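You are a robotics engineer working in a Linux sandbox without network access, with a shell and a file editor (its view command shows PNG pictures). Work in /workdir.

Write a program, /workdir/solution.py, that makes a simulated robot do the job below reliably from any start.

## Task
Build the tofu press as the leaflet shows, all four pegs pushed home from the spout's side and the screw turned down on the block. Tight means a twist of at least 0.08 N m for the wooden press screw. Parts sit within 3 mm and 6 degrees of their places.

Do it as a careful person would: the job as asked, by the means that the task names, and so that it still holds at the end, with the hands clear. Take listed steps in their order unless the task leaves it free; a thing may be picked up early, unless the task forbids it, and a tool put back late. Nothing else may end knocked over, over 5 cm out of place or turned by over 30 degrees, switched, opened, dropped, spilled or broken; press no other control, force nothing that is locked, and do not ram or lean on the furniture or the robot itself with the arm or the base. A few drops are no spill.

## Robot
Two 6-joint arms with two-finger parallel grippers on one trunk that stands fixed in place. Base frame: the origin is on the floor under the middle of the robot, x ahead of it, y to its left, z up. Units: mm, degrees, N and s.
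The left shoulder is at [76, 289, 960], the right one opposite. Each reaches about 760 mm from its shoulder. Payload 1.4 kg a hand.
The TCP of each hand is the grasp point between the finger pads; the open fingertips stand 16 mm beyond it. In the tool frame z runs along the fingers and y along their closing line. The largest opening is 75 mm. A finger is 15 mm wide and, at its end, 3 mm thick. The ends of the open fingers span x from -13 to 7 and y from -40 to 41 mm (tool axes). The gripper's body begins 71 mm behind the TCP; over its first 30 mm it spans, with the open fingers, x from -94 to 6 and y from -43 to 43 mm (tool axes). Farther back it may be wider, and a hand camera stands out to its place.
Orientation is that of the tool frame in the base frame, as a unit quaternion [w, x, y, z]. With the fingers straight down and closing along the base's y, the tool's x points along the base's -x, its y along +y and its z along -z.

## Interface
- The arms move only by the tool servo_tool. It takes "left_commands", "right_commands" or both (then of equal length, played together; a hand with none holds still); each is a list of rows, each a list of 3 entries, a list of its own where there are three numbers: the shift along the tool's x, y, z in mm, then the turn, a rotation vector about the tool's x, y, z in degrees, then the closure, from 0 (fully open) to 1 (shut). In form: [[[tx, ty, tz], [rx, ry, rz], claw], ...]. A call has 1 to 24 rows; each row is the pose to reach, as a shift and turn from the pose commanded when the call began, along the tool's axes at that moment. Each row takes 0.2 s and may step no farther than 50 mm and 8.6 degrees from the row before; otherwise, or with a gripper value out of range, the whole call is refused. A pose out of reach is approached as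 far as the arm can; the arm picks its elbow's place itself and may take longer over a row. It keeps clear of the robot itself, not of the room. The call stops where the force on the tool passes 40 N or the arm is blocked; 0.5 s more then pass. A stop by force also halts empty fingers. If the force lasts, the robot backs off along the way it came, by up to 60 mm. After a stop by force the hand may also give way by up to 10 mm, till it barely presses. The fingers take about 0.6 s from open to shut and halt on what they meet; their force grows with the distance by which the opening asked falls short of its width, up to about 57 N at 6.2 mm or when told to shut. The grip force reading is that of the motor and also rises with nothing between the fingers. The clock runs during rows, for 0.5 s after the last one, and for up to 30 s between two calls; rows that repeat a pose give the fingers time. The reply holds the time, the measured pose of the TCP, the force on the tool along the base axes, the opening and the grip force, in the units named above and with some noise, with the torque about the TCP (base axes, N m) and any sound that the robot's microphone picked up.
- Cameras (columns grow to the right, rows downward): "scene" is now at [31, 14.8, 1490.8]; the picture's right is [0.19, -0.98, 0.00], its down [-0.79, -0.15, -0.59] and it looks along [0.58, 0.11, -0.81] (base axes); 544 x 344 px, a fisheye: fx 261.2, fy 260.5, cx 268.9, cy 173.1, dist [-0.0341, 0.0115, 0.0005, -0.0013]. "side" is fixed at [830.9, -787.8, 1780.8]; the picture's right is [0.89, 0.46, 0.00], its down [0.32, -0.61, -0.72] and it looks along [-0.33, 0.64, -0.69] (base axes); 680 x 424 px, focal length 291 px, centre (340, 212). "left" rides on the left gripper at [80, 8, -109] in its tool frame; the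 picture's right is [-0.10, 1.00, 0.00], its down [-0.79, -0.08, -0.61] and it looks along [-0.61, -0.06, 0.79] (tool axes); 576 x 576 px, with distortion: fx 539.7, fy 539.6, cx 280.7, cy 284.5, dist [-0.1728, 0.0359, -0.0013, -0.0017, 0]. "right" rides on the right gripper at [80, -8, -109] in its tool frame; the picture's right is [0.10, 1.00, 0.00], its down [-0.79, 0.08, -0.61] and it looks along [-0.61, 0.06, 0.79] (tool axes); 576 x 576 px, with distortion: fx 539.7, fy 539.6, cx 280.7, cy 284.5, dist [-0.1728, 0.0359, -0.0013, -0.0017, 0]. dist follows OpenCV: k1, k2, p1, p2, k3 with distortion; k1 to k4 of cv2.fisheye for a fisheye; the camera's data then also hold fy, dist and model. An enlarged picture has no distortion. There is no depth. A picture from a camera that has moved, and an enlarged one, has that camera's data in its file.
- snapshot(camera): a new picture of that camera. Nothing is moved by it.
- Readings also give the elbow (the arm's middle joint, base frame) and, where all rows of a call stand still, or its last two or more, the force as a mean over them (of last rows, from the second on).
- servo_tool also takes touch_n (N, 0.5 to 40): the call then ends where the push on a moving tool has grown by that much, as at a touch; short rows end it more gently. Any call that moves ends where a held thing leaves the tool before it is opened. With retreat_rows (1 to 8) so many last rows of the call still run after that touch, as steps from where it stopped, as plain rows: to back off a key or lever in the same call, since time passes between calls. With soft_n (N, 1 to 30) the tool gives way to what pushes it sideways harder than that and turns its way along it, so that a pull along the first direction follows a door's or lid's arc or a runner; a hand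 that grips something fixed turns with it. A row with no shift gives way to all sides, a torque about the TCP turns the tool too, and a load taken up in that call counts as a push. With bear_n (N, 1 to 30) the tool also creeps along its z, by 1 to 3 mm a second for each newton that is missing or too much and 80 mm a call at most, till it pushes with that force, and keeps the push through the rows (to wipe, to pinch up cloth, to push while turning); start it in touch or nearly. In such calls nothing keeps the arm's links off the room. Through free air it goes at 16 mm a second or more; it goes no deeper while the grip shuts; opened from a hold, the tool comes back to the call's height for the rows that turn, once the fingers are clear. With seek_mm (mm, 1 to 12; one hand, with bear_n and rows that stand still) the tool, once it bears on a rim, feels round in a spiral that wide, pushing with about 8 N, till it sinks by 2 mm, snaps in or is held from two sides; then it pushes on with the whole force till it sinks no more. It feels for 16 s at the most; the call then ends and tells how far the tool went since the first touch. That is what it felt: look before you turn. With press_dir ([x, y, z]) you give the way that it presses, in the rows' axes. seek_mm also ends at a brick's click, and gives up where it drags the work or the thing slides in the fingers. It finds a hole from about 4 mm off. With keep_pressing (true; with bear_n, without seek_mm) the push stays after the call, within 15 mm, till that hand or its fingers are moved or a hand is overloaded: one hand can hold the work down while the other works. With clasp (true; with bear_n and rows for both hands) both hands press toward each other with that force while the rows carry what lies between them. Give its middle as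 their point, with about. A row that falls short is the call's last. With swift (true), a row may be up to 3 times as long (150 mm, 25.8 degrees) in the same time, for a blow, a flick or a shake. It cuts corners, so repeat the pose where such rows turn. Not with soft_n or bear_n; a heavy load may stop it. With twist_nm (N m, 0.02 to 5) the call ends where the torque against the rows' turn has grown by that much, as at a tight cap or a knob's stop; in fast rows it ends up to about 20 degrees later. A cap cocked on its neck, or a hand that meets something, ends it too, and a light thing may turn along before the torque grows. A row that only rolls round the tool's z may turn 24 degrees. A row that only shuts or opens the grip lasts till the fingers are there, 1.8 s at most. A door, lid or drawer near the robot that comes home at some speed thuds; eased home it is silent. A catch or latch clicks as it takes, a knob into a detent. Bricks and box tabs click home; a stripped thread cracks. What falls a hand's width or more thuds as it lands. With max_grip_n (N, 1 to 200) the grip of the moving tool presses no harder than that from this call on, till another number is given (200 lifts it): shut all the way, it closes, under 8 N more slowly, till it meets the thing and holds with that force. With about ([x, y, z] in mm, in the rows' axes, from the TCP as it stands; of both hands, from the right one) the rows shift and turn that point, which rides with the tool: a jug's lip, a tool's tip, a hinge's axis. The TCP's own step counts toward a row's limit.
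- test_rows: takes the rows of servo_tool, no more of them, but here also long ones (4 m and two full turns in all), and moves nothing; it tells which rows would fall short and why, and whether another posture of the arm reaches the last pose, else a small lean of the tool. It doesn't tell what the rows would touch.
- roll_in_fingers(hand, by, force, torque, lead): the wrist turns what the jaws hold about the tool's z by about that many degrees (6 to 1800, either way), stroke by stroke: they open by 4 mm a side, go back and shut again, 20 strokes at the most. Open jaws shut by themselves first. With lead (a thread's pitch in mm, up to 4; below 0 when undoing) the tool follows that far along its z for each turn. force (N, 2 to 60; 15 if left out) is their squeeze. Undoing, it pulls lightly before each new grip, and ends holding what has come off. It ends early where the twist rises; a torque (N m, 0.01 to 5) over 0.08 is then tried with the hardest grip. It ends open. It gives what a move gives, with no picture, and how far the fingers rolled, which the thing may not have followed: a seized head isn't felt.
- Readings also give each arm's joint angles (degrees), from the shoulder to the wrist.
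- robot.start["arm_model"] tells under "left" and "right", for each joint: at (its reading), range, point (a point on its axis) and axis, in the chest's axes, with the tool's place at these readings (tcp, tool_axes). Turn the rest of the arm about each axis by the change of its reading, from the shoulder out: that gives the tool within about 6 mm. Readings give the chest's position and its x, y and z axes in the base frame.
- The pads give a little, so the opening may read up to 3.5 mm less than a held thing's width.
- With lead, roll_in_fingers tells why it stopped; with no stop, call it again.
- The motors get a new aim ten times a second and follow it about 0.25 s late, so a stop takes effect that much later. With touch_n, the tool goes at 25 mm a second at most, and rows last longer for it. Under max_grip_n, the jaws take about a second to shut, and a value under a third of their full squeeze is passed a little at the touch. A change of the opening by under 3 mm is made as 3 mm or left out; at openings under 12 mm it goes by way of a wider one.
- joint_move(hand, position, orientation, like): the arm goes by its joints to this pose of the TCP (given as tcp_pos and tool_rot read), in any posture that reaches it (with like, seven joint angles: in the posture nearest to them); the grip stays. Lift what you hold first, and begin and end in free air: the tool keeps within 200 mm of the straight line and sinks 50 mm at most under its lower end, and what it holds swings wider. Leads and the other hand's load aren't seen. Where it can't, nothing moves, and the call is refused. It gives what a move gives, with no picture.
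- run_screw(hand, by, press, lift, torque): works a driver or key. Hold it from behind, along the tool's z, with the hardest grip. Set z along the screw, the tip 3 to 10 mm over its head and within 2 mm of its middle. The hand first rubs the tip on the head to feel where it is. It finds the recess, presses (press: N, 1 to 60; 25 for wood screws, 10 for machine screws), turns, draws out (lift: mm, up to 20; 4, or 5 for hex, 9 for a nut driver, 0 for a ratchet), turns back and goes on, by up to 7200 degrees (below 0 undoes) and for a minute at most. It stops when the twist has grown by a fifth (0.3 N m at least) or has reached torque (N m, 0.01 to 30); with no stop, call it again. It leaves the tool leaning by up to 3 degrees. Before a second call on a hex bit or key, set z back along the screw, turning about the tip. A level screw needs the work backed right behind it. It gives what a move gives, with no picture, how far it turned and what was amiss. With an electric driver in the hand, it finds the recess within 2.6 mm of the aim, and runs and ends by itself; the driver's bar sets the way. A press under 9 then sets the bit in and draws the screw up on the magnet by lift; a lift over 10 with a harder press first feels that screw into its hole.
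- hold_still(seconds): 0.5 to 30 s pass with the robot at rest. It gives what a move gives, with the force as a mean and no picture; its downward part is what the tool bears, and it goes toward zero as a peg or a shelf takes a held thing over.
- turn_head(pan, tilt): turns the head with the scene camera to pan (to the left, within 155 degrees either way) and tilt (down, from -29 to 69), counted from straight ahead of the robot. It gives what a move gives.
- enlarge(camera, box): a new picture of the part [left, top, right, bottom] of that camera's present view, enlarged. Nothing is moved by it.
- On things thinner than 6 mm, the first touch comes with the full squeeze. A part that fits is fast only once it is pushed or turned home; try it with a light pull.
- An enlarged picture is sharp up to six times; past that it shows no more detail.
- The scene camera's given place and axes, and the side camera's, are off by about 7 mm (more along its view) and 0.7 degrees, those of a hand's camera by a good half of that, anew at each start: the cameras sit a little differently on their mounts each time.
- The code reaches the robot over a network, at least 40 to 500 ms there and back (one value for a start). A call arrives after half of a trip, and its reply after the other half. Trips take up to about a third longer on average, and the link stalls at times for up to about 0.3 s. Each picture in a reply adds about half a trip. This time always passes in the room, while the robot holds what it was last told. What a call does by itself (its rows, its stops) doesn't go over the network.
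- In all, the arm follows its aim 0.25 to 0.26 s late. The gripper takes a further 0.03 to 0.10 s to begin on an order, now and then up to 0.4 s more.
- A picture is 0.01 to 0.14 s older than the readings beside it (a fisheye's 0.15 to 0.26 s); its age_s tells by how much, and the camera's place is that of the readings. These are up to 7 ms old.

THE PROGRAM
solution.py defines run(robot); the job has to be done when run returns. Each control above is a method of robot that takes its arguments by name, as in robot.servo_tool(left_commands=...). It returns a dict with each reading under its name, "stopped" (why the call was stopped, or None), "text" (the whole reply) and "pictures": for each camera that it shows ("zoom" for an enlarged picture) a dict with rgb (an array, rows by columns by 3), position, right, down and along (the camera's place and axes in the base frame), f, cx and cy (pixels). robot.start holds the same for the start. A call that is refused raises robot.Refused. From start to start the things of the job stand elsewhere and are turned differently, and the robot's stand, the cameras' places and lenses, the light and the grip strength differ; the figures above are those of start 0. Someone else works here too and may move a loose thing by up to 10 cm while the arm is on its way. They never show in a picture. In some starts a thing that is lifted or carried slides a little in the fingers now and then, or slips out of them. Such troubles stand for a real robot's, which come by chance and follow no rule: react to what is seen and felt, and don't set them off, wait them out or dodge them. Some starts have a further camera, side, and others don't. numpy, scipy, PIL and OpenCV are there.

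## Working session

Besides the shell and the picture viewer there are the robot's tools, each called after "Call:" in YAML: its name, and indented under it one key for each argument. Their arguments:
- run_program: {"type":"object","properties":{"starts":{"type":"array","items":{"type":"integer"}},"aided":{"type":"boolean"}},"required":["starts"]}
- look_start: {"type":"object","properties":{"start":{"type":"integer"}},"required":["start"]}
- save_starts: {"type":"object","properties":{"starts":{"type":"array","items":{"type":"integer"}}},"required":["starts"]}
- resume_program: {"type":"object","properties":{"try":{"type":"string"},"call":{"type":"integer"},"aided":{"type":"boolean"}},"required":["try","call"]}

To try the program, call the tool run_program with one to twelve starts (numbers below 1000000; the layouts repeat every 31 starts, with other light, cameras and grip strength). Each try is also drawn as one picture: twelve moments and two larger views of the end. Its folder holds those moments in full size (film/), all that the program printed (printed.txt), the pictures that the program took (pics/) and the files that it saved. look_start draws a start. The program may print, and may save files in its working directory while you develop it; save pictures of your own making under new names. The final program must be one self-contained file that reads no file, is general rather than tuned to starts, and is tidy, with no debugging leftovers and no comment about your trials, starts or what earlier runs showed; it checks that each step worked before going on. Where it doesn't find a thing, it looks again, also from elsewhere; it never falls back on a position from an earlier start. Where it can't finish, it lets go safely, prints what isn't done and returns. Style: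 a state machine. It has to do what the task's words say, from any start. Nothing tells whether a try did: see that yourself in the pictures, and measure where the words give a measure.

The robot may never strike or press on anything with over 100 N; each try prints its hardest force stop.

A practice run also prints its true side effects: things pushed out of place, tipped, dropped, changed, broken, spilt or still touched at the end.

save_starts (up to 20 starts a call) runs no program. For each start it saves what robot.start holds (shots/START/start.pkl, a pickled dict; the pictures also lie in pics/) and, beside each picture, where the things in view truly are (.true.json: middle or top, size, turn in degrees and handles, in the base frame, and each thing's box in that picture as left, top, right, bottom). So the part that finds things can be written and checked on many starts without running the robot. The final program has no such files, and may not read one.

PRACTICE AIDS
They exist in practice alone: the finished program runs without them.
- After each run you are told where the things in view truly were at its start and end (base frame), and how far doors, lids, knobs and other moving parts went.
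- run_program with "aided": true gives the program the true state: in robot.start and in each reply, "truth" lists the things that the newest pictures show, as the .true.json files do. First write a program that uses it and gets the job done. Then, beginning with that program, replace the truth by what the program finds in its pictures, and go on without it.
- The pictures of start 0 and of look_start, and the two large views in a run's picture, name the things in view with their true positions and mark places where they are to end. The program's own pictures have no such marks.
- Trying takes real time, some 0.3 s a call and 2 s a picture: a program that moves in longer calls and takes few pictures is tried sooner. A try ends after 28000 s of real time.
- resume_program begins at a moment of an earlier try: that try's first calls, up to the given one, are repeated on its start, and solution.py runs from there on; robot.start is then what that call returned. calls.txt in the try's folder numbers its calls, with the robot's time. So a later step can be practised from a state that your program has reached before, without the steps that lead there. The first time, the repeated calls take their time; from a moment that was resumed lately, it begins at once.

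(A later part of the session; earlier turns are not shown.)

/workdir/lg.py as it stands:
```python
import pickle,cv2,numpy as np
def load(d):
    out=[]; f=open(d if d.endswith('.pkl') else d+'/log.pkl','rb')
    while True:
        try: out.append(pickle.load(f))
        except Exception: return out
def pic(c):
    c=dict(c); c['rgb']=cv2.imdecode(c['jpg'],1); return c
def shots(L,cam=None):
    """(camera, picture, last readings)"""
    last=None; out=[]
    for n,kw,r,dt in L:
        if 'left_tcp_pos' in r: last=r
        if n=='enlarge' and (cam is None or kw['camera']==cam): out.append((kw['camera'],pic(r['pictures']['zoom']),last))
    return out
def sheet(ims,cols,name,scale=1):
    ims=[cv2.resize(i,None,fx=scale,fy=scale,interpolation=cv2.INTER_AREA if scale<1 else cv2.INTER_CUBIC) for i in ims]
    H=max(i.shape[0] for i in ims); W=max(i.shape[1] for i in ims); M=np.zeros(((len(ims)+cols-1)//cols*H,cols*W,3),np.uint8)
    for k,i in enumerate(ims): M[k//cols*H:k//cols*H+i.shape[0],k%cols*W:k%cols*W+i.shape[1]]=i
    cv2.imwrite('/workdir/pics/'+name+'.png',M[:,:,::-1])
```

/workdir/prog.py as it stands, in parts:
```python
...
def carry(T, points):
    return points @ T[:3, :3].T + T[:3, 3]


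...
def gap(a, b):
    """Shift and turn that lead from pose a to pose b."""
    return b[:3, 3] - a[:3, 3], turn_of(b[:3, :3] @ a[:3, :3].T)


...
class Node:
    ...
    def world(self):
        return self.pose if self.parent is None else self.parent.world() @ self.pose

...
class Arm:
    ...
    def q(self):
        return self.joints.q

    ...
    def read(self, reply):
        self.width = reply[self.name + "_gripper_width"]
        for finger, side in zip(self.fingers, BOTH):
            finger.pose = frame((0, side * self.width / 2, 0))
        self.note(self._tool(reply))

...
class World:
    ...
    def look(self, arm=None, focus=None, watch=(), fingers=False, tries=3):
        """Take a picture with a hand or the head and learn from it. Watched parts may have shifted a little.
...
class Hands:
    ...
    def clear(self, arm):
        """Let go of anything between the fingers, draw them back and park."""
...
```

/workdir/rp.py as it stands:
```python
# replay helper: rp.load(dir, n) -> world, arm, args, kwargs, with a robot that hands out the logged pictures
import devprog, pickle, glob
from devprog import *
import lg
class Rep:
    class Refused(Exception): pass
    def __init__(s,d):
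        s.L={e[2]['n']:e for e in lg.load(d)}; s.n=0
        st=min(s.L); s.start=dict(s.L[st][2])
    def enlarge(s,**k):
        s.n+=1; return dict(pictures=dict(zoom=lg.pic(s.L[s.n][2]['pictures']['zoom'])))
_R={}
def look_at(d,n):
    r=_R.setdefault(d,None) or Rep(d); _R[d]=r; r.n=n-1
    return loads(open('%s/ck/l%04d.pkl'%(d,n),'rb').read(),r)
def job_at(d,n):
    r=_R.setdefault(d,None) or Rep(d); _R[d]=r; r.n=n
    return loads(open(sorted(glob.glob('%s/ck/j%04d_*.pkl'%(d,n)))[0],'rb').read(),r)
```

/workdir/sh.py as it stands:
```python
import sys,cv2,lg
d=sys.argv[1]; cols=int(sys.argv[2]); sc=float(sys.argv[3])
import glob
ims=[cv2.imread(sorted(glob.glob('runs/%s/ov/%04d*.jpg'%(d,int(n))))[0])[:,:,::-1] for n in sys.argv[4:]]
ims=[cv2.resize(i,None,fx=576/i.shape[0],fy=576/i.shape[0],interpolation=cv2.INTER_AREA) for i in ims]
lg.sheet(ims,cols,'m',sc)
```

View /workdir/pics/m.png

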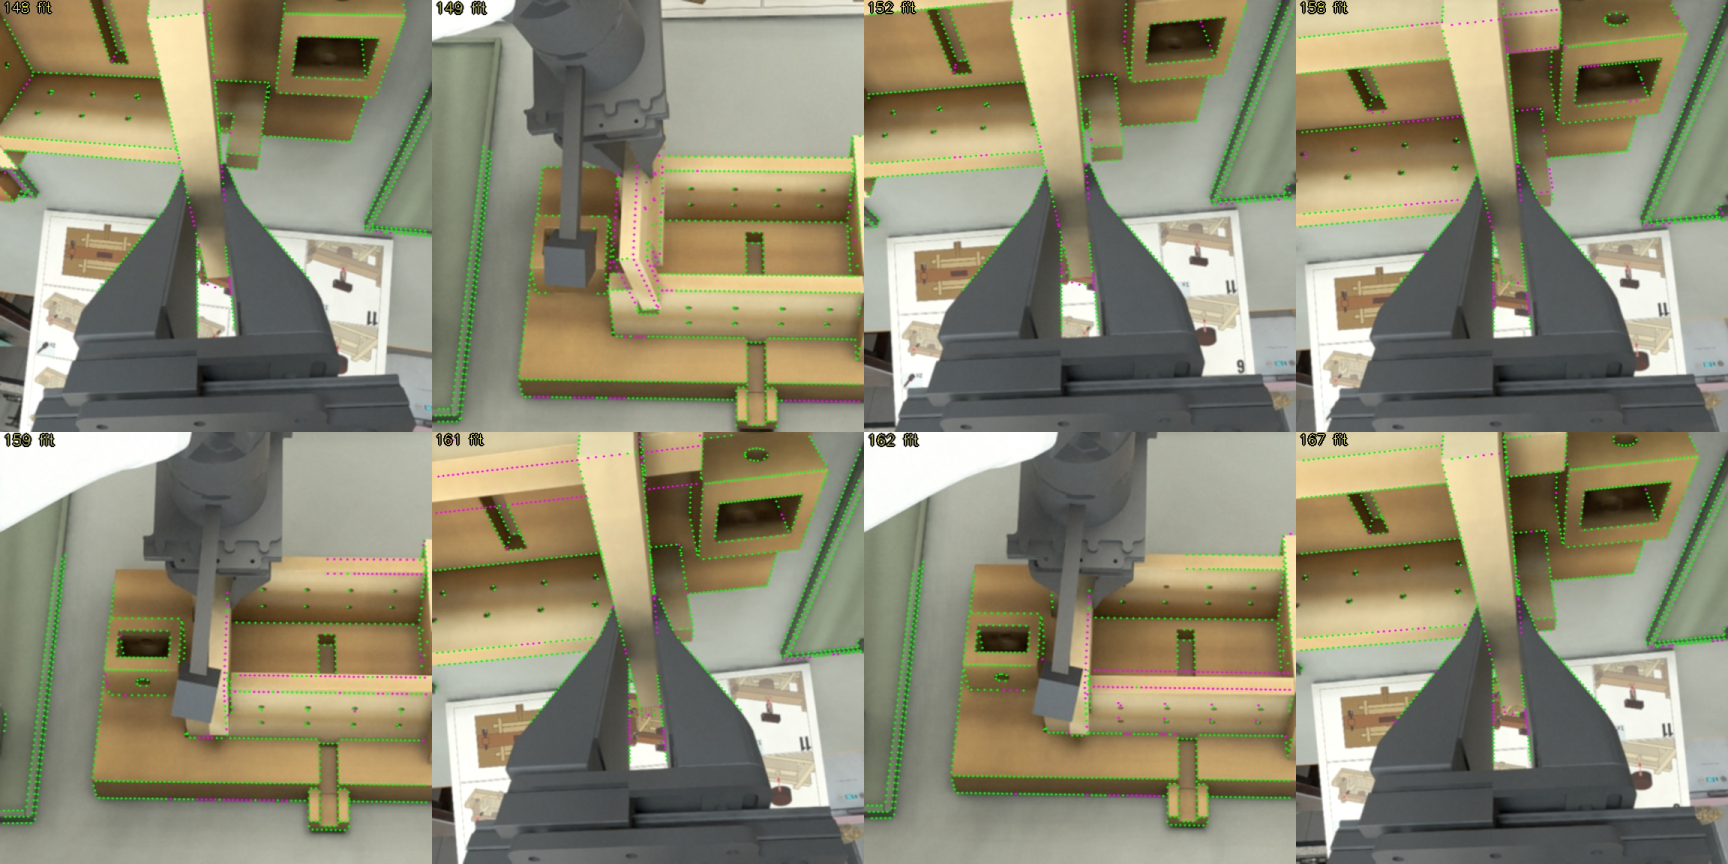

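```bash
cd /workdir; cat src/30_belief*; ls runs/025_start137/ck | sed -n 1,200p | tr '\n' ' ' | cut -c1-1500
```

```text
# ---------------------------------------------------------------- what is known, and how well

class Node:
    """A frame with six uncertain numbers: a shift (mm) and a turn (degrees) in its parent's axes."""
    carried = False

    def __init__(self, belief, name, pose, parent=None, shape=None):
        self.belief, self.name, self.pose, self.parent, self.shape = belief, name, pose, parent, shape
        self.slot = belief.add(self)

    def world(self):
        return self.pose if self.parent is None else self.parent.world() @ self.pose

    def chain(self):
        return [self] + ([] if self.parent is None else self.parent.chain())

    def twist(self, origin):
        """Motion about an origin (mm, radians, world axes) for each of the node's six numbers."""
        axes = EYE if self.parent is None else self.parent.world()[:3, :3]
        spin = np.radians(1) * axes
        return np.block([[axes, skew(self.world()[:3, 3] - origin) @ spin], [0 * EYE, spin]])

    def nudge(self, step):
        self.pose = shifted(turned(self.pose, step[3:]), step[:3])

    @property
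    def state(self):
        return self.pose

    @state.setter
    def state(self, pose):
        self.pose = pose

    def fade(self, share, doubt):
        """Forget part of what is known of a frame that strays about its parent by this much."""
        cov = self.belief.cov
        self.pose = between(np.eye(4), self.pose, share)
        cov[self.slot] *= share
        cov[:, self.slot] *= share
        self.loosen(np.sqrt(1 - share ** 2) * doubt)

    def put(self, pose, doubt, parent=None, pivot=None):
        """Start anew from a world pose, with these standard deviations."""
        self.parent = parent
        self.pose = pose if parent is None else inverse(parent.world()) @ pose
        self.belief.cov[self.slot], self.belief.cov[:, self.slot] = 0, 0
        self.loosen(doubt, pivot)

    def loosen(self, doubt, pivot=None):
        """Add doubt, as six numbers or as columns of them; turns are about the frame's origin or a point of its parent."""
        modes = np.diag(np.array(doubt, float)) if np.ndim(doubt) == 1 else doubt
        if pivot is not None:
            modes[:3, 3:] = np.radians(skew(pivot - self.pose[:3, 3])) @ modes[3:, 3:]
        self.belief.cov[np.ix_(self.slot, self.slot)] += modes @ modes.T


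class Fixture(Node):
    """A body whose pose on its parent is not in doubt."""

    def __init__(self, shape, parent, pose=np.eye(4)):
        self.shape, self.parent, self.pose = shape, parent, pose

    def chain(self):
        return self.parent.chain()


class Eye(Node):
    """A camera's frame. Its tones tell the camera's colour cast: they are how warm the bare table has looked to it."""

    def __init__(self, belief, name, pose, parent=None):
        super().__init__(belief, name, pose, parent)
        self.tones = [-0.015]


class Belief:
    """One Kalman filter over the poses of the arms, the cameras and the parts."""

    def __init__(self):
        self.nodes, self.cov = [], np.zeros((0, 0))

    def add(self, node):
        self.nodes.append(node)
        self.cov = np.pad(self.cov, (0, 6))
        slot = np.arange(len(self.cov) - 6, len(self.cov))
        self.cov[slot, slot] = 1e-6
        return slot

    def save(self):
        return [node.state for node in self.nodes], self.cov.copy()

    def restore(self, saved):
        for node, state in zip(self.nodes, saved[0]):
            node.state = state
        self.cov = saved[1].copy()

    def nudge(self, step):
        for node in self.nodes:
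            if step[node.slot].any():
                node.nudge(step[node.slot])

    def relative(self, node, other, origin):
        """How a node moves against another, about an origin, for each number of the state."""
        rows = np.zeros((6, len(self.cov)))
        for sign, end in ((1, node), (-1, other)):
            for link in ([] if end is None else end.chain()):
                rows[:, link.slot] += sign * link.twist(origin)
        return rows


# ---------------------------------------------------------------- pictures

def camera_pose(data):
    axes = np.c_[data["right"], data["down"], data["along"]]
    return frame(data["position"], Rotation.from_matrix(axes).as_matrix())


def sample(image, x, y):
    shape = x.shape
    x, y = (a.astype(np.float32).reshape(shape[0], -1) for a in (x, y))
    values = cv2.remap(image, x, y, cv2.INTER_LINEAR, borderMode=cv2.BORDER_REPLICATE)
    return values.reshape(shape + image.shape[2:])


class Picture:
    """An undistorted picture, with maps of its wooden colour and of its edges."""
    COARSE = 3

    def __init__(self, data, eye):
        self.eye, self.f, self.centre = eye, data["f"], vec(data["cx"], data["cy"]) - 0.5
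        self.rgb = cv2.GaussianBlur(data["rgb"].astype(np.float32), (0, 0), 0.8)
        self.size = vec(*self.rgb.shape[1::-1])
        red, green, blue = cv2.split(cv2.GaussianBlur(self.rgb, (0, 0), 1.0))
        self.warmth = (red - 0.5 * green - 0.5 * blue) / (red + green + blue + 20)
        self.noise = float(np.median(np.linalg.norm(self.rgb[2::6, ::6] - self.rgb[:-2:6, ::6], axis=2)))
        self.maps = None

    def wood(self):
        return np.clip((self.warmth - float(np.median(self.eye.tones)) - 0.03) / 0.04, 0, 1)

    def tones(self, points):
        """How warm the picture is at those of some points that it shows well lit."""
        pixels, depth = self.project(points)
        x, y = pixels[self.holds(pixels) & (depth > 50)].astype(int).T
        return self.warmth[y, x][np.argsort(self.rgb[y, x, 1])[len(x) // 2:]].tolist()

    def project(self, points):
        eye = self.eye.world()
        local = (points - eye[:3, 3]) @ eye[:3, :3]
        depth = np.maximum(local[..., 2:], 1.0)
        return self.centre + self.f * local[..., :2] / depth, depth[..., 0]

    def holds(self, pixels, margin=4):
        return ((pixels > margin) & (pixels < self.size - 1 - margin)).all(-1)

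    def oriented(self):
        """Shrunk maps: edge strength for eight directions, then the wooden colour."""
        if self.maps is None:
            scale = 1 / self.COARSE
            small = cv2.resize(self.rgb, None, fx=scale, fy=scale, interpolation=cv2.INTER_AREA)
            gx, gy = cv2.Sobel(small, -1, 1, 0, scale=0.25), cv2.Sobel(small, -1, 0, 1, scale=0.25)
            xx, xy, yy = (gx * gx).sum(2), (gx * gy).sum(2), (gy * gy).sum(2)
            norm = xx + yy + (0.16 * small.mean(2)) ** 2 + (2 * self.noise) ** 2 + 4
            maps = []
            for angle in np.arange(8) * np.pi / 4:
                aligned = np.maximum(np.float32(np.cos(angle)) * (xx - yy) + np.float32(2 * np.sin(angle)) * xy, 0)
                strength = (aligned / norm) ** 2
                maps.append(cv2.GaussianBlur(strength, (0, 0), 0.7) - 0.7 * cv2.blur(strength, (11, 11)))
            maps.append(cv2.resize(self.wood, small.shape[1::-1], interpolation=cv2.INTER_AREA))
            self.maps = np.array(maps, np.float32)
        return self.maps

    def edges_near(self, marks, reach):
        """Offsets along each mark's normal at which the picture has edges, and how likely each is the mark's."""
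        steps = np.arange(-reach - 2, reach + 3.0)
        x, y = (marks.pixel[:, k, None] + marks.normal[:, k, None] * steps for k in (0, 1))
        dx, dy = -2 * marks.normal[:, 1:], 2 * marks.normal[:, :1]
        profile = (sample(self.rgb, x, y) + sample(self.rgb, x + dx, y + dy) + sample(self.rgb, x - dx, y - dy)) / 3
        rise = profile[:, 2:] - profile[:, :-2]
        slope = np.sqrt(np.einsum("ijk,ijk->ij", rise, rise))
        before, here, after = slope[:, :-2], slope[:, 1:-1], slope[:, 2:]
        peak = (here > before) & (here >= after)
        offsets = steps[2:-2] + 0.5 * (before - after) / np.minimum(before - 2 * here + after, -1e-3) * peak
        weight = peak * here ** 2 / (here ** 2 + (0.06 * profile[:, 2:-2, 1]) ** 2 + (1.8 * self.noise) ** 2 + 1)
        wood = sample(self.wood, x, y)
        match = np.where(marks.wooden[:, None], wood, 1 - wood)
        light = profile.sum(2)
        darker = np.clip((0.8 * light[:, 4:] - light[:, :-4]) / (0.2 * light[:, 4:] + 1), 0, 1)
        inside = np.maximum(match[:, :-4], 0.7 * darker * marks.glossy[:, None])
        weight *= 0.1 + 0.9 * np.where(marks.dark[:, None], darker, inside)
        weight *= np.where(marks.outline[:, None], 1, 0.1 + 0.9 * match[:, 4:])
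        hue = profile / (light[..., None] + 20)
        inner, outer = (hue[:, np.clip(np.arange(2, len(steps) - 2) + k, 0, len(steps) - 1)] for k in (-4, 4))
        weight *= np.where(marks.glossy[:, None], np.clip(np.abs(inner - outer).sum(2) / 0.09, 0.4, 1), 1)
        weight *= self.holds(np.stack([x[:, 2:-2], y[:, 2:-2]], -1), 2)
        best = np.argsort(-weight, axis=1)[:, :4]
        return np.take_along_axis(offsets, best, 1), np.take_along_axis(weight, best, 1)


class Marks:
    """Points on the model's edges that a picture should show."""
    SPACING = 7.0

    def __init__(self, picture, bodies, covers, margin=4):
        self.picture, self.bodies = picture, bodies
        self.origin = picture.eye.world()[:3, 3]
        poses = {body: body.world() for body in [*bodies, *covers]}
        poses = {body: T for body, T in poses.items() if self._in_view(carry(T, body.shape.corners), margin)}
        blocks = [np.zeros((0, 15))]
        for index, body in enumerate(bodies):
            if body in poses:
                blocks.append(self._of_body(index, body, poses[body], margin))
        rows = np.vstack(blocks)
        lifted = rows[:, 0:3] + 0.25 * rows[:, 6:9]
        for body, T in poses.items():
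            back = inverse(T)
            hidden = body.shape.hides(carry(back, self.origin), carry(back, lifted))
            if body.shape.tint == "finger" and body in bodies:
                hidden &= rows[:, 11] != bodies.index(body)
            rows, lifted = rows[~hidden], lifted[~hidden]
        self.point, self.outline, self.wooden = rows[:, 0:3], rows[:, 9] > 0, rows[:, 10] > 0
        self.owner, self.across = rows[:, 11].astype(int), rows[:, 12:]
        tints = np.array([body.shape.tint for body in bodies])[self.owner]
        self.dark, self.glossy = tints == "finger", (tints == "red") & self.outline
        self.pixel, self.depth = picture.project(self.point)
        along = unit(picture.project(self.point + 0.1 * rows[:, 3:6])[0] - self.pixel)
        self.normal = np.c_[-along[:, 1], along[:, 0]]
        outward = picture.project(self.point + 0.1 * rows[:, 6:9])[0] - self.pixel
        self.normal *= np.where((outward * self.normal).sum(1) < 0, -1, 1)[:, None]

    def _in_view(self, corners, margin):
        pixels, depth = self.picture.project(corners)
        return depth.max() > 20 and (pixels.max(0) > margin).all() and (pixels.min(0) < self.picture.size - margin).all()

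    def _of_body(self, index, body, T, margin):
        rows = body.shape.outline(carry(inverse(T), self.origin))
        points, tangents = carry(T, rows[:, 0:3]), rows[:, 3:6] @ T[:3, :3].T
        pixels, depth = self.picture.project(points)
        pitch = np.linalg.norm(self.picture.project(points + Shape.STEP * tangents)[0] - pixels, axis=1)
        stride = np.maximum(np.round(self.SPACING / np.maximum(pitch, 0.1)), 1)
        keep = (rows[:, 13] % stride == stride // 2) & (depth > 30) & self.picture.holds(pixels, margin)
        outward = (rows[:, 6:9] + rows[:, 9:12]) @ T[:3, :3].T
        wooden = body.shape.tint not in ("green", "finger")
        return np.c_[points, tangents, outward, rows[:, 12], np.tile([wooden, index], (len(rows), 1)), 1 - rows[:, 3:6] ** 2][keep]

    def response(self, belief, direction, chosen=slice(None)):
        """Pixels that each mark moves along a direction for each number of the state."""
        picture, point, owner = self.picture, self.point[chosen], self.owner[chosen]
        slant = (direction * (self.pixel[chosen] - picture.centre)).sum(1) / picture.f
        gradient = np.c_[direction, -slant] @ picture.eye.world()[:3, :3].T * (picture.f / self.depth[chosen, None])
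        local = np.c_[gradient, np.cross(point - self.origin, gradient)]
        rows = np.zeros((len(point), len(belief.cov)))
        for index in np.unique(owner):
            own = owner == index
            rows[own] = local[own] @ belief.relative(self.bodies[index], picture.eye, self.origin)
        return rows


class Fit:
    """Fits the belief to the edges in one picture."""
    PIXEL, SWELL = 2.5, 1.0

    def __init__(self, belief, picture, bodies, covers=()):
        self.belief, self.picture, self.bodies, self.covers = belief, picture, list(bodies), covers
        self.moved = np.zeros(len(belief.cov))
        self.after = belief.cov
        self.score, self.count, self.weakest, self.spread = {}, {}, {}, 0.0

    def _solve(self, rows, weight, residual, held):
        """The further step of the state that weighs these residuals against what was known before.

        The edges of a held part may all be found a little too far out or in, which is not to pass for its distance.
        """
        used = np.flatnonzero(np.abs(rows).sum(0) > 1e-9)
        rows, cov, shared = rows[:, used], self.belief.cov, weight * held
        weighted = rows * weight[:, None] - np.outer(shared, shared @ rows) / (shared.sum() + self.SWELL ** -2)
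        information = rows.T @ weighted
        mixing = np.linalg.inv(np.eye(len(used)) + information @ cov[np.ix_(used, used)])
        spread = cov[:, used] @ mixing
        self.after = cov - spread @ information @ cov[used]
        return spread @ (weighted.T @ residual + information @ self.moved[used]) - self.moved

    def _apply(self, step):
        self.belief.nudge(step)
        self.moved += step

    def jump(self, rng):
        """Start from a random state that the belief allows."""
        values, axes = np.linalg.eigh(self.belief.cov)
        self._apply(axes @ (np.sqrt(np.maximum(values, 0)) * rng.normal(size=len(values))))

    def search(self, group, least=5.0):
        """Slide and roll a group's marks over the picture, as far as they are in doubt, to where they fit best."""
        marks = Marks(self.picture, self.bodies, self.covers, margin=-10)
        chosen = np.flatnonzero(np.isin(marks.owner, [self.bodies.index(body) for body in group]))
        if len(chosen) < 12:
            return
        chosen = chosen[::len(chosen) // 260 + 1]
        pixel, normal = marks.pixel[chosen], marks.normal[chosen]
        arm = pixel - pixel.mean(0)
        radius = np.sqrt((arm ** 2).sum(1).mean())
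        swirl = np.c_[-arm[:, 1], arm[:, 0]] / radius
        across, down = (marks.response(self.belief, np.tile(e, (len(chosen), 1)), chosen) for e in np.eye(2))
        modes = np.array([across.mean(0), down.mean(0), (swirl[:, 0] @ across + swirl[:, 1] @ down) / len(chosen)])
        cov = modes @ self.after @ modes.T + np.diag([least ** 2, least ** 2, 1.0])
        self.spread = max(self.spread, np.sqrt(cov.diagonal().max()))
        cell, maps = self.picture.COARSE, self.picture.oriented()
        span = np.minimum(np.ceil(2.8 * np.sqrt(np.diag(cov)[:2]) / cell), 40).astype(int)
        pad = span.max() + 30
        maps = np.pad(maps, ((0, 0), (pad, pad), (pad, pad)))
        maps[8, :pad], maps[8, -pad:], maps[8, :, :pad], maps[8, :, -pad:] = 0.6, 0.6, 0.6, 0.6
        windows = np.lib.stride_tricks.sliding_window_view(maps, (2 * span[1] + 1, 2 * span[0] + 1), (1, 2))
        shifts = np.stack(np.meshgrid(*[np.arange(-s, s + 1.0) * cell for s in span]), -1)
        layer = np.round(np.arctan2(normal[:, 1], normal[:, 0]) * 8 / np.pi).astype(int) % 8
        sign = np.where(marks.wooden[chosen], 1, -1).astype(np.float32)
        turns = min(int(2.5 * np.sqrt(cov[2, 2]) / 4), 7)
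        best = (-np.inf, None)
        for roll in np.arange(-turns, turns + 1) * 4.0:
            spot = pixel + roll * swirl
            on, inside = ((np.round((p + 0.5) / cell - 0.5).astype(int) + pad - span) for p in (spot, spot - 4 * normal))
            score = windows[layer, on[:, 1], on[:, 0]].mean(0)
            score += 0.3 * np.tensordot(sign, windows[8, inside[:, 1], inside[:, 0]], 1) / len(sign)
            offset = np.dstack([shifts, np.full(score.shape, roll)])
            score -= 0.006 * np.einsum("ijk,kl,ijl->ij", offset, np.linalg.inv(cov), offset)
            if score.max() > best[0]:
                best = (score.max(), offset.reshape(-1, 3)[score.argmax()])
        self._hold(modes, best[1])

    def _hold(self, modes, offset):
        cov = self.after
        gain = cov @ modes.T @ np.linalg.inv(modes @ cov @ modes.T + np.diag([1.0, 1.0, 4.0]))
        self._apply(gain @ offset)
        self.after = cov - gain @ modes @ cov

    def refine(self, widths):
        """Pull the marks onto the edges near them, with ever narrower windows (pixels)."""
        for width in widths:
            marks = Marks(self.picture, self.bodies, self.covers)
            if len(marks.point) < 6:
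                self.after, self.score, self.count = self.belief.cov, {}, {}
                return
            offsets, likely = self.picture.edges_near(marks, int(2.5 * width + 1))
            rows = marks.response(self.belief, marks.normal)
            step, held = np.zeros(len(self.moved)), np.array([body.carried for body in self.bodies])[marks.owner]
            for narrow in (1.0, 0.8, 0.65):
                share = likely * np.exp(-0.5 * ((offsets - (rows @ step)[:, None]) / (width * narrow)) ** 2)
                total = share.sum(1)
                residual = (share * offsets).sum(1) / (total + 1e-9)
                step = self._solve(rows, total / (total + 0.15) / self.PIXEL ** 2, residual, held)
            self._apply(step)
        near = (likely * np.exp(-0.5 * ((offsets - (rows @ step)[:, None]) / 1.3) ** 2)).max(1)
        for index, body in enumerate(self.bodies):
            own = marks.owner == index
            self.count[body] = int(own.sum())
            self.score[body] = float(near[own].mean()) if self.count[body] else 0.0
            self.weakest[body] = ((near[own] @ marks.across[own] + 6 * self.score[body]) / (marks.across[own].sum(0) + 6)).min()

    def total(self):
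        count = sum(self.count.values())
        return sum(self.score[body] * self.count[body] for body in self.count) / max(count, 1)

    def scores(self):
        """The score of each body of which enough is in view; for matt wood, that of the edges across its worst axis."""
        return {body: (self.score if body.shape.tint in ("red", "green") else self.weakest)[body]
                for body in self.count if self.count[body] >= 10}

    def merit(self, singles):
        """The total, in which some bodies count as much as all the others."""
        scores = [score for body, score in self.scores().items() if body in singles]
        return (self.total() + min(scores + [self.total()])) / 2

    def keep(self):
        self.belief.cov = (self.after + self.after.T) / 2
j0000_start.pkl j0008_calibrate.pkl j0021_choose.pkl j0021_fetch.pkl j0030_lay_down.pkl j0038_choose.pkl j0038_fetch.pkl j0047_drag.pkl j0052_choose.pkl j0052_fetch.pkl j0064_fit.pkl j0079_choose.pkl j0079_fetch.pkl j0090_fit.pkl j0103_choose.pkl j0103_fetch.pkl j0112_fit.pkl j0134_choose.pkl j0134_fetch.pkl j0143_fit.pkl j0298_put_down.pkl j0298_recover.pkl j0301_put_down.pkl j0301_recover.pkl j0307_recover.pkl j0315_inspect.pkl j0317_choose.pkl j0317_fetch.pkl j0326_lay_down.pkl j0335_choose.pkl j0335_fetch.pkl j0346_fit.pkl j0368_choose.pkl j0368_search.pkl j0371_recover.pkl j0375_inspect.pkl j0377_choose.pkl j0377_recover.pkl j0381_inspect.pkl j0383_choose.pkl j0383_fetch.pkl j0390_recover.pkl j0397_inspect.pkl j0399_choose.pkl j0399_fetch.pkl j0407_recover.pkl j0415_inspect.pkl j0417_choose.pkl j0417_fetch.pkl j0423_recover.pkl j0430_inspect.pkl j0432_choose.pkl j0432_fetch.pkl l0010.pkl l0012.pkl l0014.pkl l0017.pkl l0019.pkl l0021.pkl l0024.pkl l0026.pkl l0030.pkl l0032.pkl l0038.pkl l0042.pkl l0044.pkl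 l0052.pkl l0055.pkl l0057.pkl l0064.pkl l0066.pkl l0068.pkl l0069.pkl l0074.pkl l0075.pkl l0079.pkl l0082.pkl l0084.pkl l0090.pkl l0092.pkl l0094.pkl l0095.pkl l0098.pkl l0099.pkl l0103.pkl l0106.pkl l0108.pkl l0112.pkl l0115.pkl l0117.pkl l0118.pkl l0122.pkl l0123.pkl l0129.pkl l0130.pkl l0134.pkl l0137.pkl l0139.pkl l0143.pkl l0146.pkl l0148.pkl l0149.pkl l0152.pkl l0153.pkl l0158.pkl l0159.pkl l0161.pkl l0162.pkl l0167.pkl l0168.pkl l0173.pkl l0174.pkl l0179.pkl l018
```

```bash
cd /workdir; cat src/x_dev.py; cat dev.sh build.sh; cat ed.py
```

```text
# ================================================================ development only
import pickle, time, os, io, traceback
np.set_printoptions(precision=1, suppress=True, linewidth=200)
_JQ = [cv2.IMWRITE_JPEG_QUALITY, 97, cv2.IMWRITE_JPEG_SAMPLING_FACTOR, cv2.IMWRITE_JPEG_SAMPLING_FACTOR_444]
def _table():
    t = {k: v for k, v in globals().items() if isinstance(v, (type, Shape, Step)) and k[0] != '_'}
    for n in ('KINDS', 'STEPS', 'FINGERS'):
        for i, v in enumerate(globals()[n]): t[(n, i)] = v
    return t
_T = _table(); _I = {id(v): k for k, v in _T.items()}; _T['CUFF'] = CUFFS[1]
def dumps(obj, robot):
    f = io.BytesIO(); p = pickle.Pickler(f, 4)
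    p.persistent_id = lambda o: 'robot' if o is robot else _I.get(id(o))
    p.dump(obj); return f.getvalue()
def loads(data, robot):
    u = pickle.Unpickler(io.BytesIO(data)); u.persistent_load = lambda k: robot if k == 'robot' else _T[k]
    o = u.load(); w = o[0] if isinstance(o, tuple) else getattr(o, 'world', o); w.__dict__.setdefault('changed', False); w.__dict__.setdefault('clearings', np.zeros((0, 3)))
    for e in [w.head, w.plan_eye] + [a.eye for a in w.arms]: e.__dict__.setdefault('tones', [-0.015])
    for a in w.arms:
        a.covers[3].shape = CUFFS[a.side]
        if len(a.limbs) < 3: a.limbs.append(Fixture(WRIST, a.stand, inverse(a.stand.pose) @ a.wrist(a.pose))); a.covers.append(a.limbs[-1])
    return o
class Logged:
    def __init__(s, robot, n=0):
        s._r = robot; s.Refused = robot.Refused; s.start = robot.start; s.n = n; s.clock = 0; s.truth = None; s.lifts = 0; s.fresh = False
        s._f = open('log.pkl', 'wb'); s.txt = open('dev.txt', 'w'); s._put('start', {}, robot.start)
        os.makedirs('ov', exist_ok=True); os.makedirs('ck', exist_ok=True)
    def _put(s, name, kw, r):
        d = {k: v for k, v in r.items() if k != 'pictures'}; s.last = r; s.clock = r.get('clock', s.clock); d['n'] = s.n
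        d['pictures'] = {k: dict({a: b for a, b in c.items() if a != 'rgb'}, jpg=cv2.imencode('.jpg', c['rgb'], _JQ)[1]) for k, c in r.get('pictures', {}).items()}
        pickle.dump((name, kw, d, 0), s._f); s._f.flush()
    def say(s, *a): print('%4d %6.1f' % (s.n, s.clock), *a, file=s.txt, flush=True)
    def __getattr__(s, name):
        def call(**kw):
            try: r = getattr(s._r, name)(**kw)
            except s.Refused as e: s.say('REFUSED', name, e); raise
            s.n += 1; s._put(name, kw, r)
            if r.get('stopped'): s.say('STOPPED', r['stopped'])
            t = r.get('text', '')
            for line in t.split('\n'):
                if any(k in line.lower() for k in ('thud', 'click', 'crack', 'sound', 'heard')): s.say('SOUND', line[:200])
            return r
        return call
def overlay(picture, bodies, covers=(), text=''):
    im = np.clip(picture.rgb, 0, 255); im = (255 * (np.clip(im / np.percentile(im, 99), 0, 1)) ** 0.8).astype(np.uint8)
    m = Marks(picture, list(bodies), covers)
    if len(m.point):
        o, w = picture.edges_near(m, 4); q = (w * np.exp(-0.5 * (o / 1.3) ** 2)).max(1)
        for p, k in zip(m.pixel, q):
            cv2.circle(im, (int(p[0] * 16), int(p[1] * 16)), 14, (0, 255, 0) if k > .35 else (255, 0, 255), -1, cv2.LINE_AA, 4)
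    cv2.putText(im, text, (3, 16), 0, .6, (0, 0, 0), 3); cv2.putText(im, text, (3, 16), 0, .6, (255, 255, 0), 1)
    return im
def _wrap(cls, name):
    def deco(f):
        old = getattr(cls, name); setattr(cls, name, lambda s, *a, **k: f(old, s, *a, **k))
    return deco
def _rel(f):
    T = f.relative(); return 'rel %s %s tips %s' % (T[:3, 3], turn_of(T), carry(T, f.step.tip + np.append(f.step.corner * f.signs, 0)) - f.step.tip - np.append(f.step.corner * f.signs, 0))
def instrument():
    @_wrap(World, 'picture')
    def _(old, w, *a, **k):
        w.robot.pic = old(w, *a, **k); return w.robot.pic
    @_wrap(World, '_fitted')
    def _(old, w, *a, **k):
        fit = old(w, *a, **k); w.robot.fits.append(fit); return fit
    @_wrap(World, 'look')
    def _(old, w, arm=None, *a, **k):
        r = w.robot; r.fits = []; open('ck/l%04d.pkl' % (r.n + 1), 'wb').write(dumps((w, arm, a, k), r)); t = time.process_time()
        before = {p: p.pose for p in w.known()}; hand = arm and arm.pose
        v = old(w, arm, *a, **k); t = time.process_time() - t; sc = {}
        for f in r.fits:
            for b in f.count:
                if f.count[b] >= 10: sc[b] = f.scores()[b]
        moved = ' '.join('%s%s%s' % (p.name[:5], *gap(before[p], p.pose)) for p in before if np.abs(carry(before[p], p.shape.corners) - carry(p.pose, p.shape.corners)).max() > 1.5)
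        r.say('  look', arm.name if arm else 'head', '%.1fs' % t, ' '.join('%s%s%d' % (getattr(b, 'name', 'F').replace(' board', '').replace(' tray', '')[:5], ':' if v.get(b, 1) > getattr(b, 'least', 0) else '!', 100 * x) for b, x in sc.items()), 'hand %s%s' % gap(hand, arm.pose) if arm else '', '|', moved)
        covers = [c for o in w.arms for c in o.covers if o is not arm]
        im = overlay(r.pic, w.known() + (arm.fingers if arm else []), covers, '%d %s' % (r.n, r.job.state))
        cv2.imwrite('ov/%04d.jpg' % r.n, im[:, :, ::-1]); return v
    @_wrap(World, 'study')
    def _(old, w, tiles):
        r = w.robot; open('ck/s%04d.pkl' % r.n, 'wb').write(dumps(w, r)); before = {p: p.middle for p in w.known()}; t = time.process_time()
        old(w, tiles); t = time.process_time() - t
        r.say('  survey %.0fs missing' % t, [p.name for p in w.parts if not p.known], 'moved', [(p.name, p.middle - before[p]) for p in before if length(p.middle - before[p]) > 3])
        cv2.imwrite('ov/%04d_s.jpg' % r.n, overlay(Survey(w, tiles).picture, w.known(), [c for a in w.arms for c in a.covers])[:, :, ::-1])
    @_wrap(Arm, 'follow')
    def _(old, a, path, push=None, free=True, **k):
        if not len(path): return
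        try: old(a, path, push, free, **k)
        finally: a.world.robot.say('    move', a.name[0], len(path), 'err %s %s' % gap(a.forward(path[-1]), a.pose), 'push %s' % push[0] if push else '', 'bias', a.bias, 'F', vec(*a.world.robot.last.get(a.name + '_force', ())), 'Tz %s' % a.world.robot.last.get(a.name + '_ft_torque', [0] * 3)[2] if a.world.robot.job.state in ('tighten', 'wind') else '', 'w', a.width)
    @_wrap(Arm, 'jaws')
    def _(old, a, *x, **k):
        p = a.pose; old(a, *x, **k); a.world.robot.say('  jaws', x, '->', a.width, 'hand %s%s' % gap(p, a.pose))
    for name in ('align', 'enter', 'press', 'observe', 'withdraw', 'cross'):
        @_wrap(Fitting, name)
        def _(old, f, *a, name=name, **k):
            out = old(f, *a, **k); f.world.robot.say('  ' + name.upper(), _rel(f)); return out
    @_wrap(Job, 'advance')
    def _(old, job):
        r = job.world.robot; open('ck/j%04d_%s.pkl' % (r.n, job.state), 'wb').write(dumps(job, r)); r.say(job.state.upper()); was, n = job.state, job.troubles
        old(job); m = job.move
        if was in ('inspect', 'wind', 'tighten'):
            w = job.world; sc = w.holder(STEPS[-1])
            r.say('STATE', 'pegs', vec(*[w.left(p) for p in w.parts if p.name == 'peg' and p.step]), 'room %.1f' % w.headroom() if sc else '', 'tight', job.tight)
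        if job.troubles > n: r.say('TROUBLE')
        if was == 'choose' and job.state == 'fetch':
            T = m.part.world() @ m.start @ m.grip
            r.say('PLAN', m.part.name, m.arm.name, 'cost %.1f w%d' % (m.cost, m.width), T[:3, 3], T[:3, 2], 'step', STEPS.index(job.step) if job.step in STEPS else None, m.signs, m.short)
        if was == 'tighten' and m:
            S = inverse(job.world.base.world()) @ m.part.world(); r.say('STROKE', m.arm.name, 'w%d sweep %d' % (m.width, m.end), S[:3, 3], turn_of(S))
        if was == 'fit' and job.troubles == n:
            r.say('SEATED', m.part.name, *gap(job.world.base.world() @ job.step.place @ m.end, m.part.world()))
    for name in [n for n, f in vars(Job).items() if callable(f) and n not in ('advance', 'run', '__init__', 'proud', 'chosen', 'report', 'allowance')]:
        @_wrap(Job, name)
        def _(old, job):
            try: return old(job)
            except (ValueError, IndexError, cv2.error): job.world.robot.say('TROUBLE: BUG', traceback.format_exc()); raise
    @_wrap(Arm, 'follow')
    def _(old, a, path, *x, **k):
        r = a.world.robot
        if a.held and r.job.state in ('fit', 'lay_down') and getattr(r, 'fresh', False) and len(path):
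            r.fresh = False; r.lifts = getattr(r, 'lifts', 0) + 1
            if DROP(r):
                old(a, path[:2 + r.lifts % 3]); r.say('TROUBLE: TEST DROP', a.held.name, a.held.middle); a.jaws(min(a.width + 25, 75)); a.send([a.aim] * 3); a.jaws(0)
                raise Trouble('test drop')
        return old(a, path, *x, **k)
    @_wrap(Hands, 'lift')
    def _(old, h, *a):
        old(h, *a); h.world.robot.fresh = True
    old_init = Trouble.__init__
    def init(s, *a): old_init(s, *a); _LOG[0].say('TROUBLE:', *a)
    Trouble.__init__ = init
_LOG = []
STOP = lambda job: False
AFTER = lambda job: None
RESUME = None
DROP = lambda r: False
def run(robot):
    instrument()
    if RESUME:
        import glob
        key = robot.start.get('clock')
        path = RESUME if isinstance(RESUME, str) else min(RESUME.items(), key=lambda kv: abs(kv[0] - key))[1]
        r = Logged(robot, int(os.path.basename(path)[1:5])); job = loads(open(path, 'rb').read(), r)
    else:
        r = Logged(robot); job = Job(r)
    _LOG.append(r); r.job = job
    try:
        while job.state and not STOP(job): job.advance()
        job.report(); AFTER(job)
    except Exception:
        r.say(traceback.format_exc()); print(traceback.format_exc()[-400:])
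    print('steps', sum(p.step is not None for p in job.world.parts), 'troubles', job.troubles, 'calls', r.n, 'clock', r.clock, 'cpu %.0f' % time.process_time())
#!/bin/bash
# dev.sh 'extra python' : builds the instrumented solution.py
cd /workdir; ./build.sh; cat prog.py src/x_dev.py > devprog.py; (cat devprog.py; echo "$1") > solution.py; python -c "import ast;ast.parse(open('solution.py').read())"
#!/bin/bash
cd /workdir; cat src/[0-9]*.py > prog.py
def sub(f,a,b,n=1):
    import glob
    f=glob.glob('/workdir/src/%s*'%f)[0]
    s=open(f).read(); assert s.count(a)>=1,(f,a); assert n==0 or s.count(a)==1,('ambiguous',f,a); open(f,'w').write(s.replace(a,b))
```

```bash
cd /workdir; python3 sh.py 025_start137 3 0.9 137 139 143 146 149 153; cat > m1.py <<'E'
from rp import *
import sys
d='runs/025_start137'
for n in (149,153,159,168,190):
    for watch in (0,1):
        w,arm,a,k=look_at(d,n)
        p=[q for q in w.parts if q.carried][0]; b=p.world().copy()
        sd=np.sqrt(np.diag(w.belief.cov)[p.slot])
        s=w.look(arm,*a,**(dict(watch=[p]) if watch else k))
        print(n,watch,sd,{q.name[:5]+str(i):round(v,2) for i,(q,v) in enumerate(s.items())},gap(b,p.world()))
E
python3 m1.py
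```

```text
149 0 [0.7 0.2 1.  0.2 0.4 0.2] {'left 0': 0.83, 'base1': np.float64(0.77), 'long 2': np.float64(0.83), 'long 3': np.float64(0.91), 'end b4': np.float64(0.73), 'end b5': np.float64(0.34)} (array([-0.3, -0.1,  0.1]), array([ 0., -0.,  0.]))
149 1 [0.7 0.2 1.  0.2 0.4 0.2] {'left 0': 0.83, 'base1': np.float64(0.77), 'long 2': np.float64(0.81), 'long 3': np.float64(0.91), 'end b4': np.float64(0.72), 'end b5': np.float64(0.77)} (array([ 4.6, -1.7, -8.9]), array([0.6, 0.1, 0.5]))
153 0 [0.7 0.2 0.9 0.2 0.4 0.2] {'left 0': 0.86, 'base1': np.float64(0.8), 'long 2': np.float64(0.77), 'long 3': np.float64(0.89), 'end b4': np.float64(0.8), 'end b5': np.float64(0.32)} (array([-0.1, -0. ,  0. ]), array([ 0., -0.,  0.]))
153 1 [0.7 0.2 0.9 0.2 0.4 0.2] {'left 0': 0.86, 'base1': np.float64(0.8), 'long 2': np.float64(0.77), 'long 3': np.float64(0.89), 'end b4': np.float64(0.8), 'end b5': np.float64(0.32)} (array([-0.1, -0. ,  0. ]), array([ 0., -0.,  0.]))
159 0 [0.7 0.3 0.9 0.3 0.4 0.2] {'left 0': 0.89, 'base1': np.float64(0.78), 'long 2': np.float64(0.4), 'long 3': np.float64(0.38), 'end b4': np.float64(0.75), 'end b5': np.float64(0.18)} (array([ 0.4,  0.3, -0.1]), array([-0.,  0., -0.]))
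159 1 [0.7 0.3 0.9 0.3 0.4 0.2] {'left 0': 0.89, 'base1': np.float64(0.79), 'long 2': np.float64(0.4), 'long 3': np.float64(0.37), 'end b4': np.float64(0.75), 'end b5': np.float64(0.33)} (array([ 0.4,  0.3, -0.1]), array([-0. ,  0. , -0.1]))
168 0 [0.7 0.3 0.9 0.2 0.4 0.2] {'left 0': 0.89, 'base1': np.float64(0.83), 'long 2': np.float64(0.8), 'long 3': np.float64(0.74), 'end b4': np.float64(0.83), 'end b5': np.float64(0.27)} (array([-0. ,  0.1, -0. ]), array([-0., -0.,  0.]))
168 1 [0.7 0.3 0.9 0.2 0.4 0.2] {'left 0': 0.89, 'base1': np.float64(0.83), 'long 2': np.float64(0.8), 'long 3': np.float64(0.74), 'end b4': np.float64(0.83), 'end b5': np.float64(0.27)} (array([-0. ,  0.1, -0. ]), array([-0., -0.,  0.]))
190 0 [0.5 0.2 0.7 0.2 0.3 0.2] {'left 0': 0.92, 'base1': np.float64(0.79), 'long 2': np.float64(0.8), 'long 3': np.float64(0.9), 'end b4': np.float64(0.79), 'end b5': np.float64(0.26)} (array([-0.1, -0. ,  0. ]), array([ 0., -0.,  0.]))
190 1 [0.5 0.2 0.7 0.2 0.3 0.2] {'left 0': 0.92, 'base1': np.float64(0.79), 'long 2': np.float64(0.79), 'long 3': np.float64(0.9), 'end b4': np.float64(0.79), 'end b5': np.float64(0.75)} (array([  6.1,  -1.5, -10.2]), array([ 0.7, -0.1,  0.6]))
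```

View /workdir/pics/m.png

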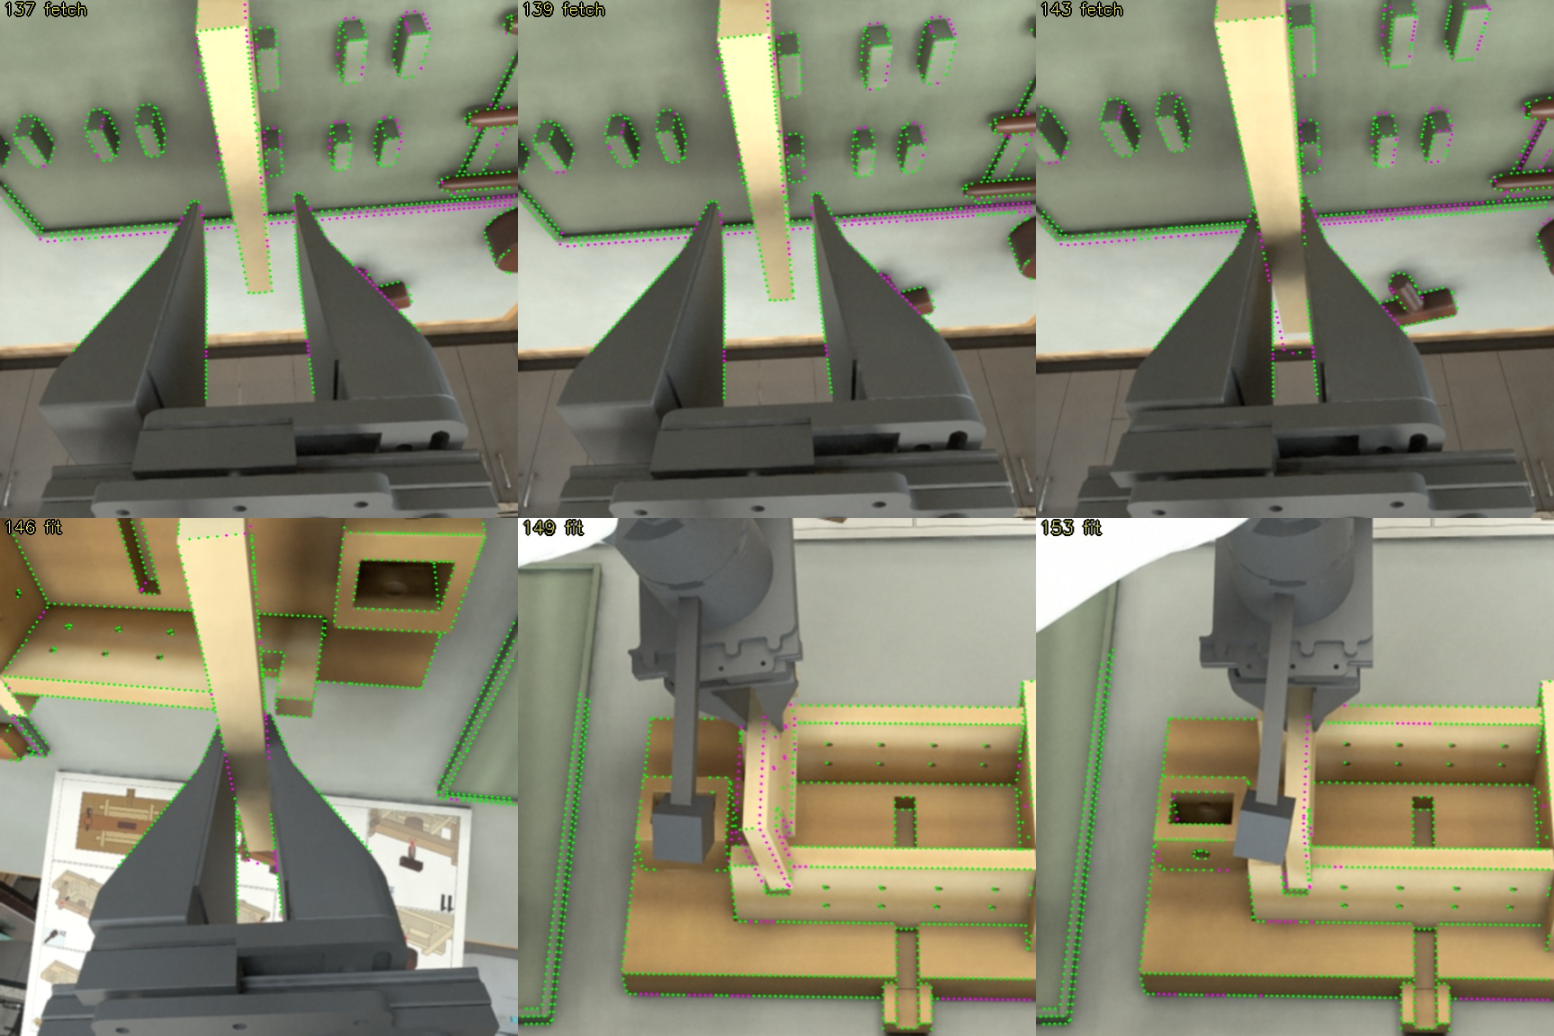

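```bash
cd /workdir; ls -d runs/02[345]* | tr '\n' ' '; cat > m2.py <<'E'
from rp import *
import rp, sys, re, glob
for d in sys.argv[1:]:
    L=open(d+'/dev.txt').read().split('\n'); tot=0
    for i,l in enumerate(L[:-1]):
        if 'look head' in l and 'OBSERVE' in L[i+1]:
            tot+=1
            sc=[int(x) for x in re.findall(r'[:!](\d+)',l.split('|')[0])]
            if not sc or min(sc)>=52: continue
            n=int(l.split()[0]); out=[]
            for watch in (0,1):
                w,arm,a,k=look_at(d,n)
                p=[q for q in w.parts if q.carried][0]; b=p.world().copy()
                s=w.look(arm,*a,**(dict(watch=[p]) if watch else k))
                out.append((s.get(p,-1),p.world()))
                if s.get(p,1)>=0.52: break
            if len(out)==2:
                dd=np.abs(carry(out[0][1],p.kind.probes)-carry(out[1][1],p.kind.probes)).max()
                print(d[5:],n,p.name,'%.2f -> %.2f  d %.1f'%(out[0][0],out[1][0],dd),gap(out[0][1],out[1][1]) if dd>1.5 else '',flush=True)
    print(d,'total',tot,flush=True); rp._R.clear()
E
(python3 m2.py $(ls -d runs/025* | head -6) > m2a.out 2>&1 &  python3 m2.py $(ls -d runs/025* | tail -6) > m2b.out 2>&1; wait); grep -c . m2a.out m2b.out; grep -h "array\|total" m2a.out m2b.out | cut -c1-170
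```

```text
runs/023_start110 runs/023_start20 runs/023_start21 runs/023_start22 runs/023_start23 runs/023_start24 runs/023_start25 runs/023_start26 runs/023_start27 runs/023_start28 runs/023_start29 runs/023_start30 runs/024_start124 runs/024_start125 runs/024_start126 runs/024_start127 runs/024_start128 runs/024_start129 runs/024_start130 runs/024_start131 runs/024_start132 runs/024_start133 runs/024_start134 runs/024_start30 runs/025_start135 runs/025_start136 runs/025_start137 runs/025_start138 runs/025_start139 runs/025_start140 runs/025_start142 runs/025_start143 runs/025_start154 runs/025_start155 runs/025_start159 runs/025_start164 m2a.out:43
m2b.out:13
025_start135 253 lid 0.42 -> 0.81  d 1.8 (array([ 0. , -0.5,  1.4]), array([0.3, 0. , 0. ]))
025_start135 305 upright 0.44 -> 0.92  d 2.1 (array([ 2.1,  0.2, -0.6]), array([ 0.1, -1.4, -0.2]))
runs/025_start135 total 37
runs/025_start136 total 35
025_start137 123 end board 0.45 -> 0.66  d 2.8 (array([-1.1,  0. ,  1.4]), array([0.1, 1.1, 0.2]))
025_start137 149 end board 0.34 -> 0.77  d 9.2 (array([ 4.9, -1.6, -9. ]), array([0.6, 0.1, 0.5]))
025_start137 190 end board 0.26 -> 0.75  d 10.3 (array([  6.2,  -1.5, -10.2]), array([ 0.7, -0.1,  0.6]))
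025_start137 227 end board 0.24 -> 0.60  d 16.8 (array([ 8.7, -1.3, -8.4]), array([ 0.3, -6.6,  1.1]))
025_start137 264 end board 0.23 -> 0.59  d 16.7 (array([ 9.5, -1.3, -8.2]), array([ 0.3, -6.7,  1.2]))
runs/025_start137 total 36
025_start138 525 peg 0.49 -> 0.83  d 1.7 (array([ 1.7, -0.3, -0.3]), array([ 0. ,  0.7, -0.4]))
runs/025_start138 total 45
025_start139 249 lid 0.23 -> 0.86  d 3.5 (array([-0.1, -3.5, -1.1]), array([-0.5, -0. , -0. ]))
runs/025_start139 total 40
runs/025_start140 total 34
runs/025_start142 total 55
025_start143 227 grate 0.40 -> 0.65  d 1.7 (array([-0. , -1.4, -0.4]), array([ 1.1, -0.1,  0.1]))
025_start143 231 grate 0.51 -> 0.75  d 1.9 (array([-0.1, -1.7, -0.2]), array([ 0.4, -0.1,  0. ]))
runs/025_start143 total 35
runs/025_start154 total 50
runs/025_start155 total 34
025_start159 139 long board 0.46 -> 0.66  d 4.5 (array([ 4.4, -0.2,  0.2]), array([-0.3, -5.2, -0.1]))
runs/025_start159 total 12
runs/025_start164 total 34
```

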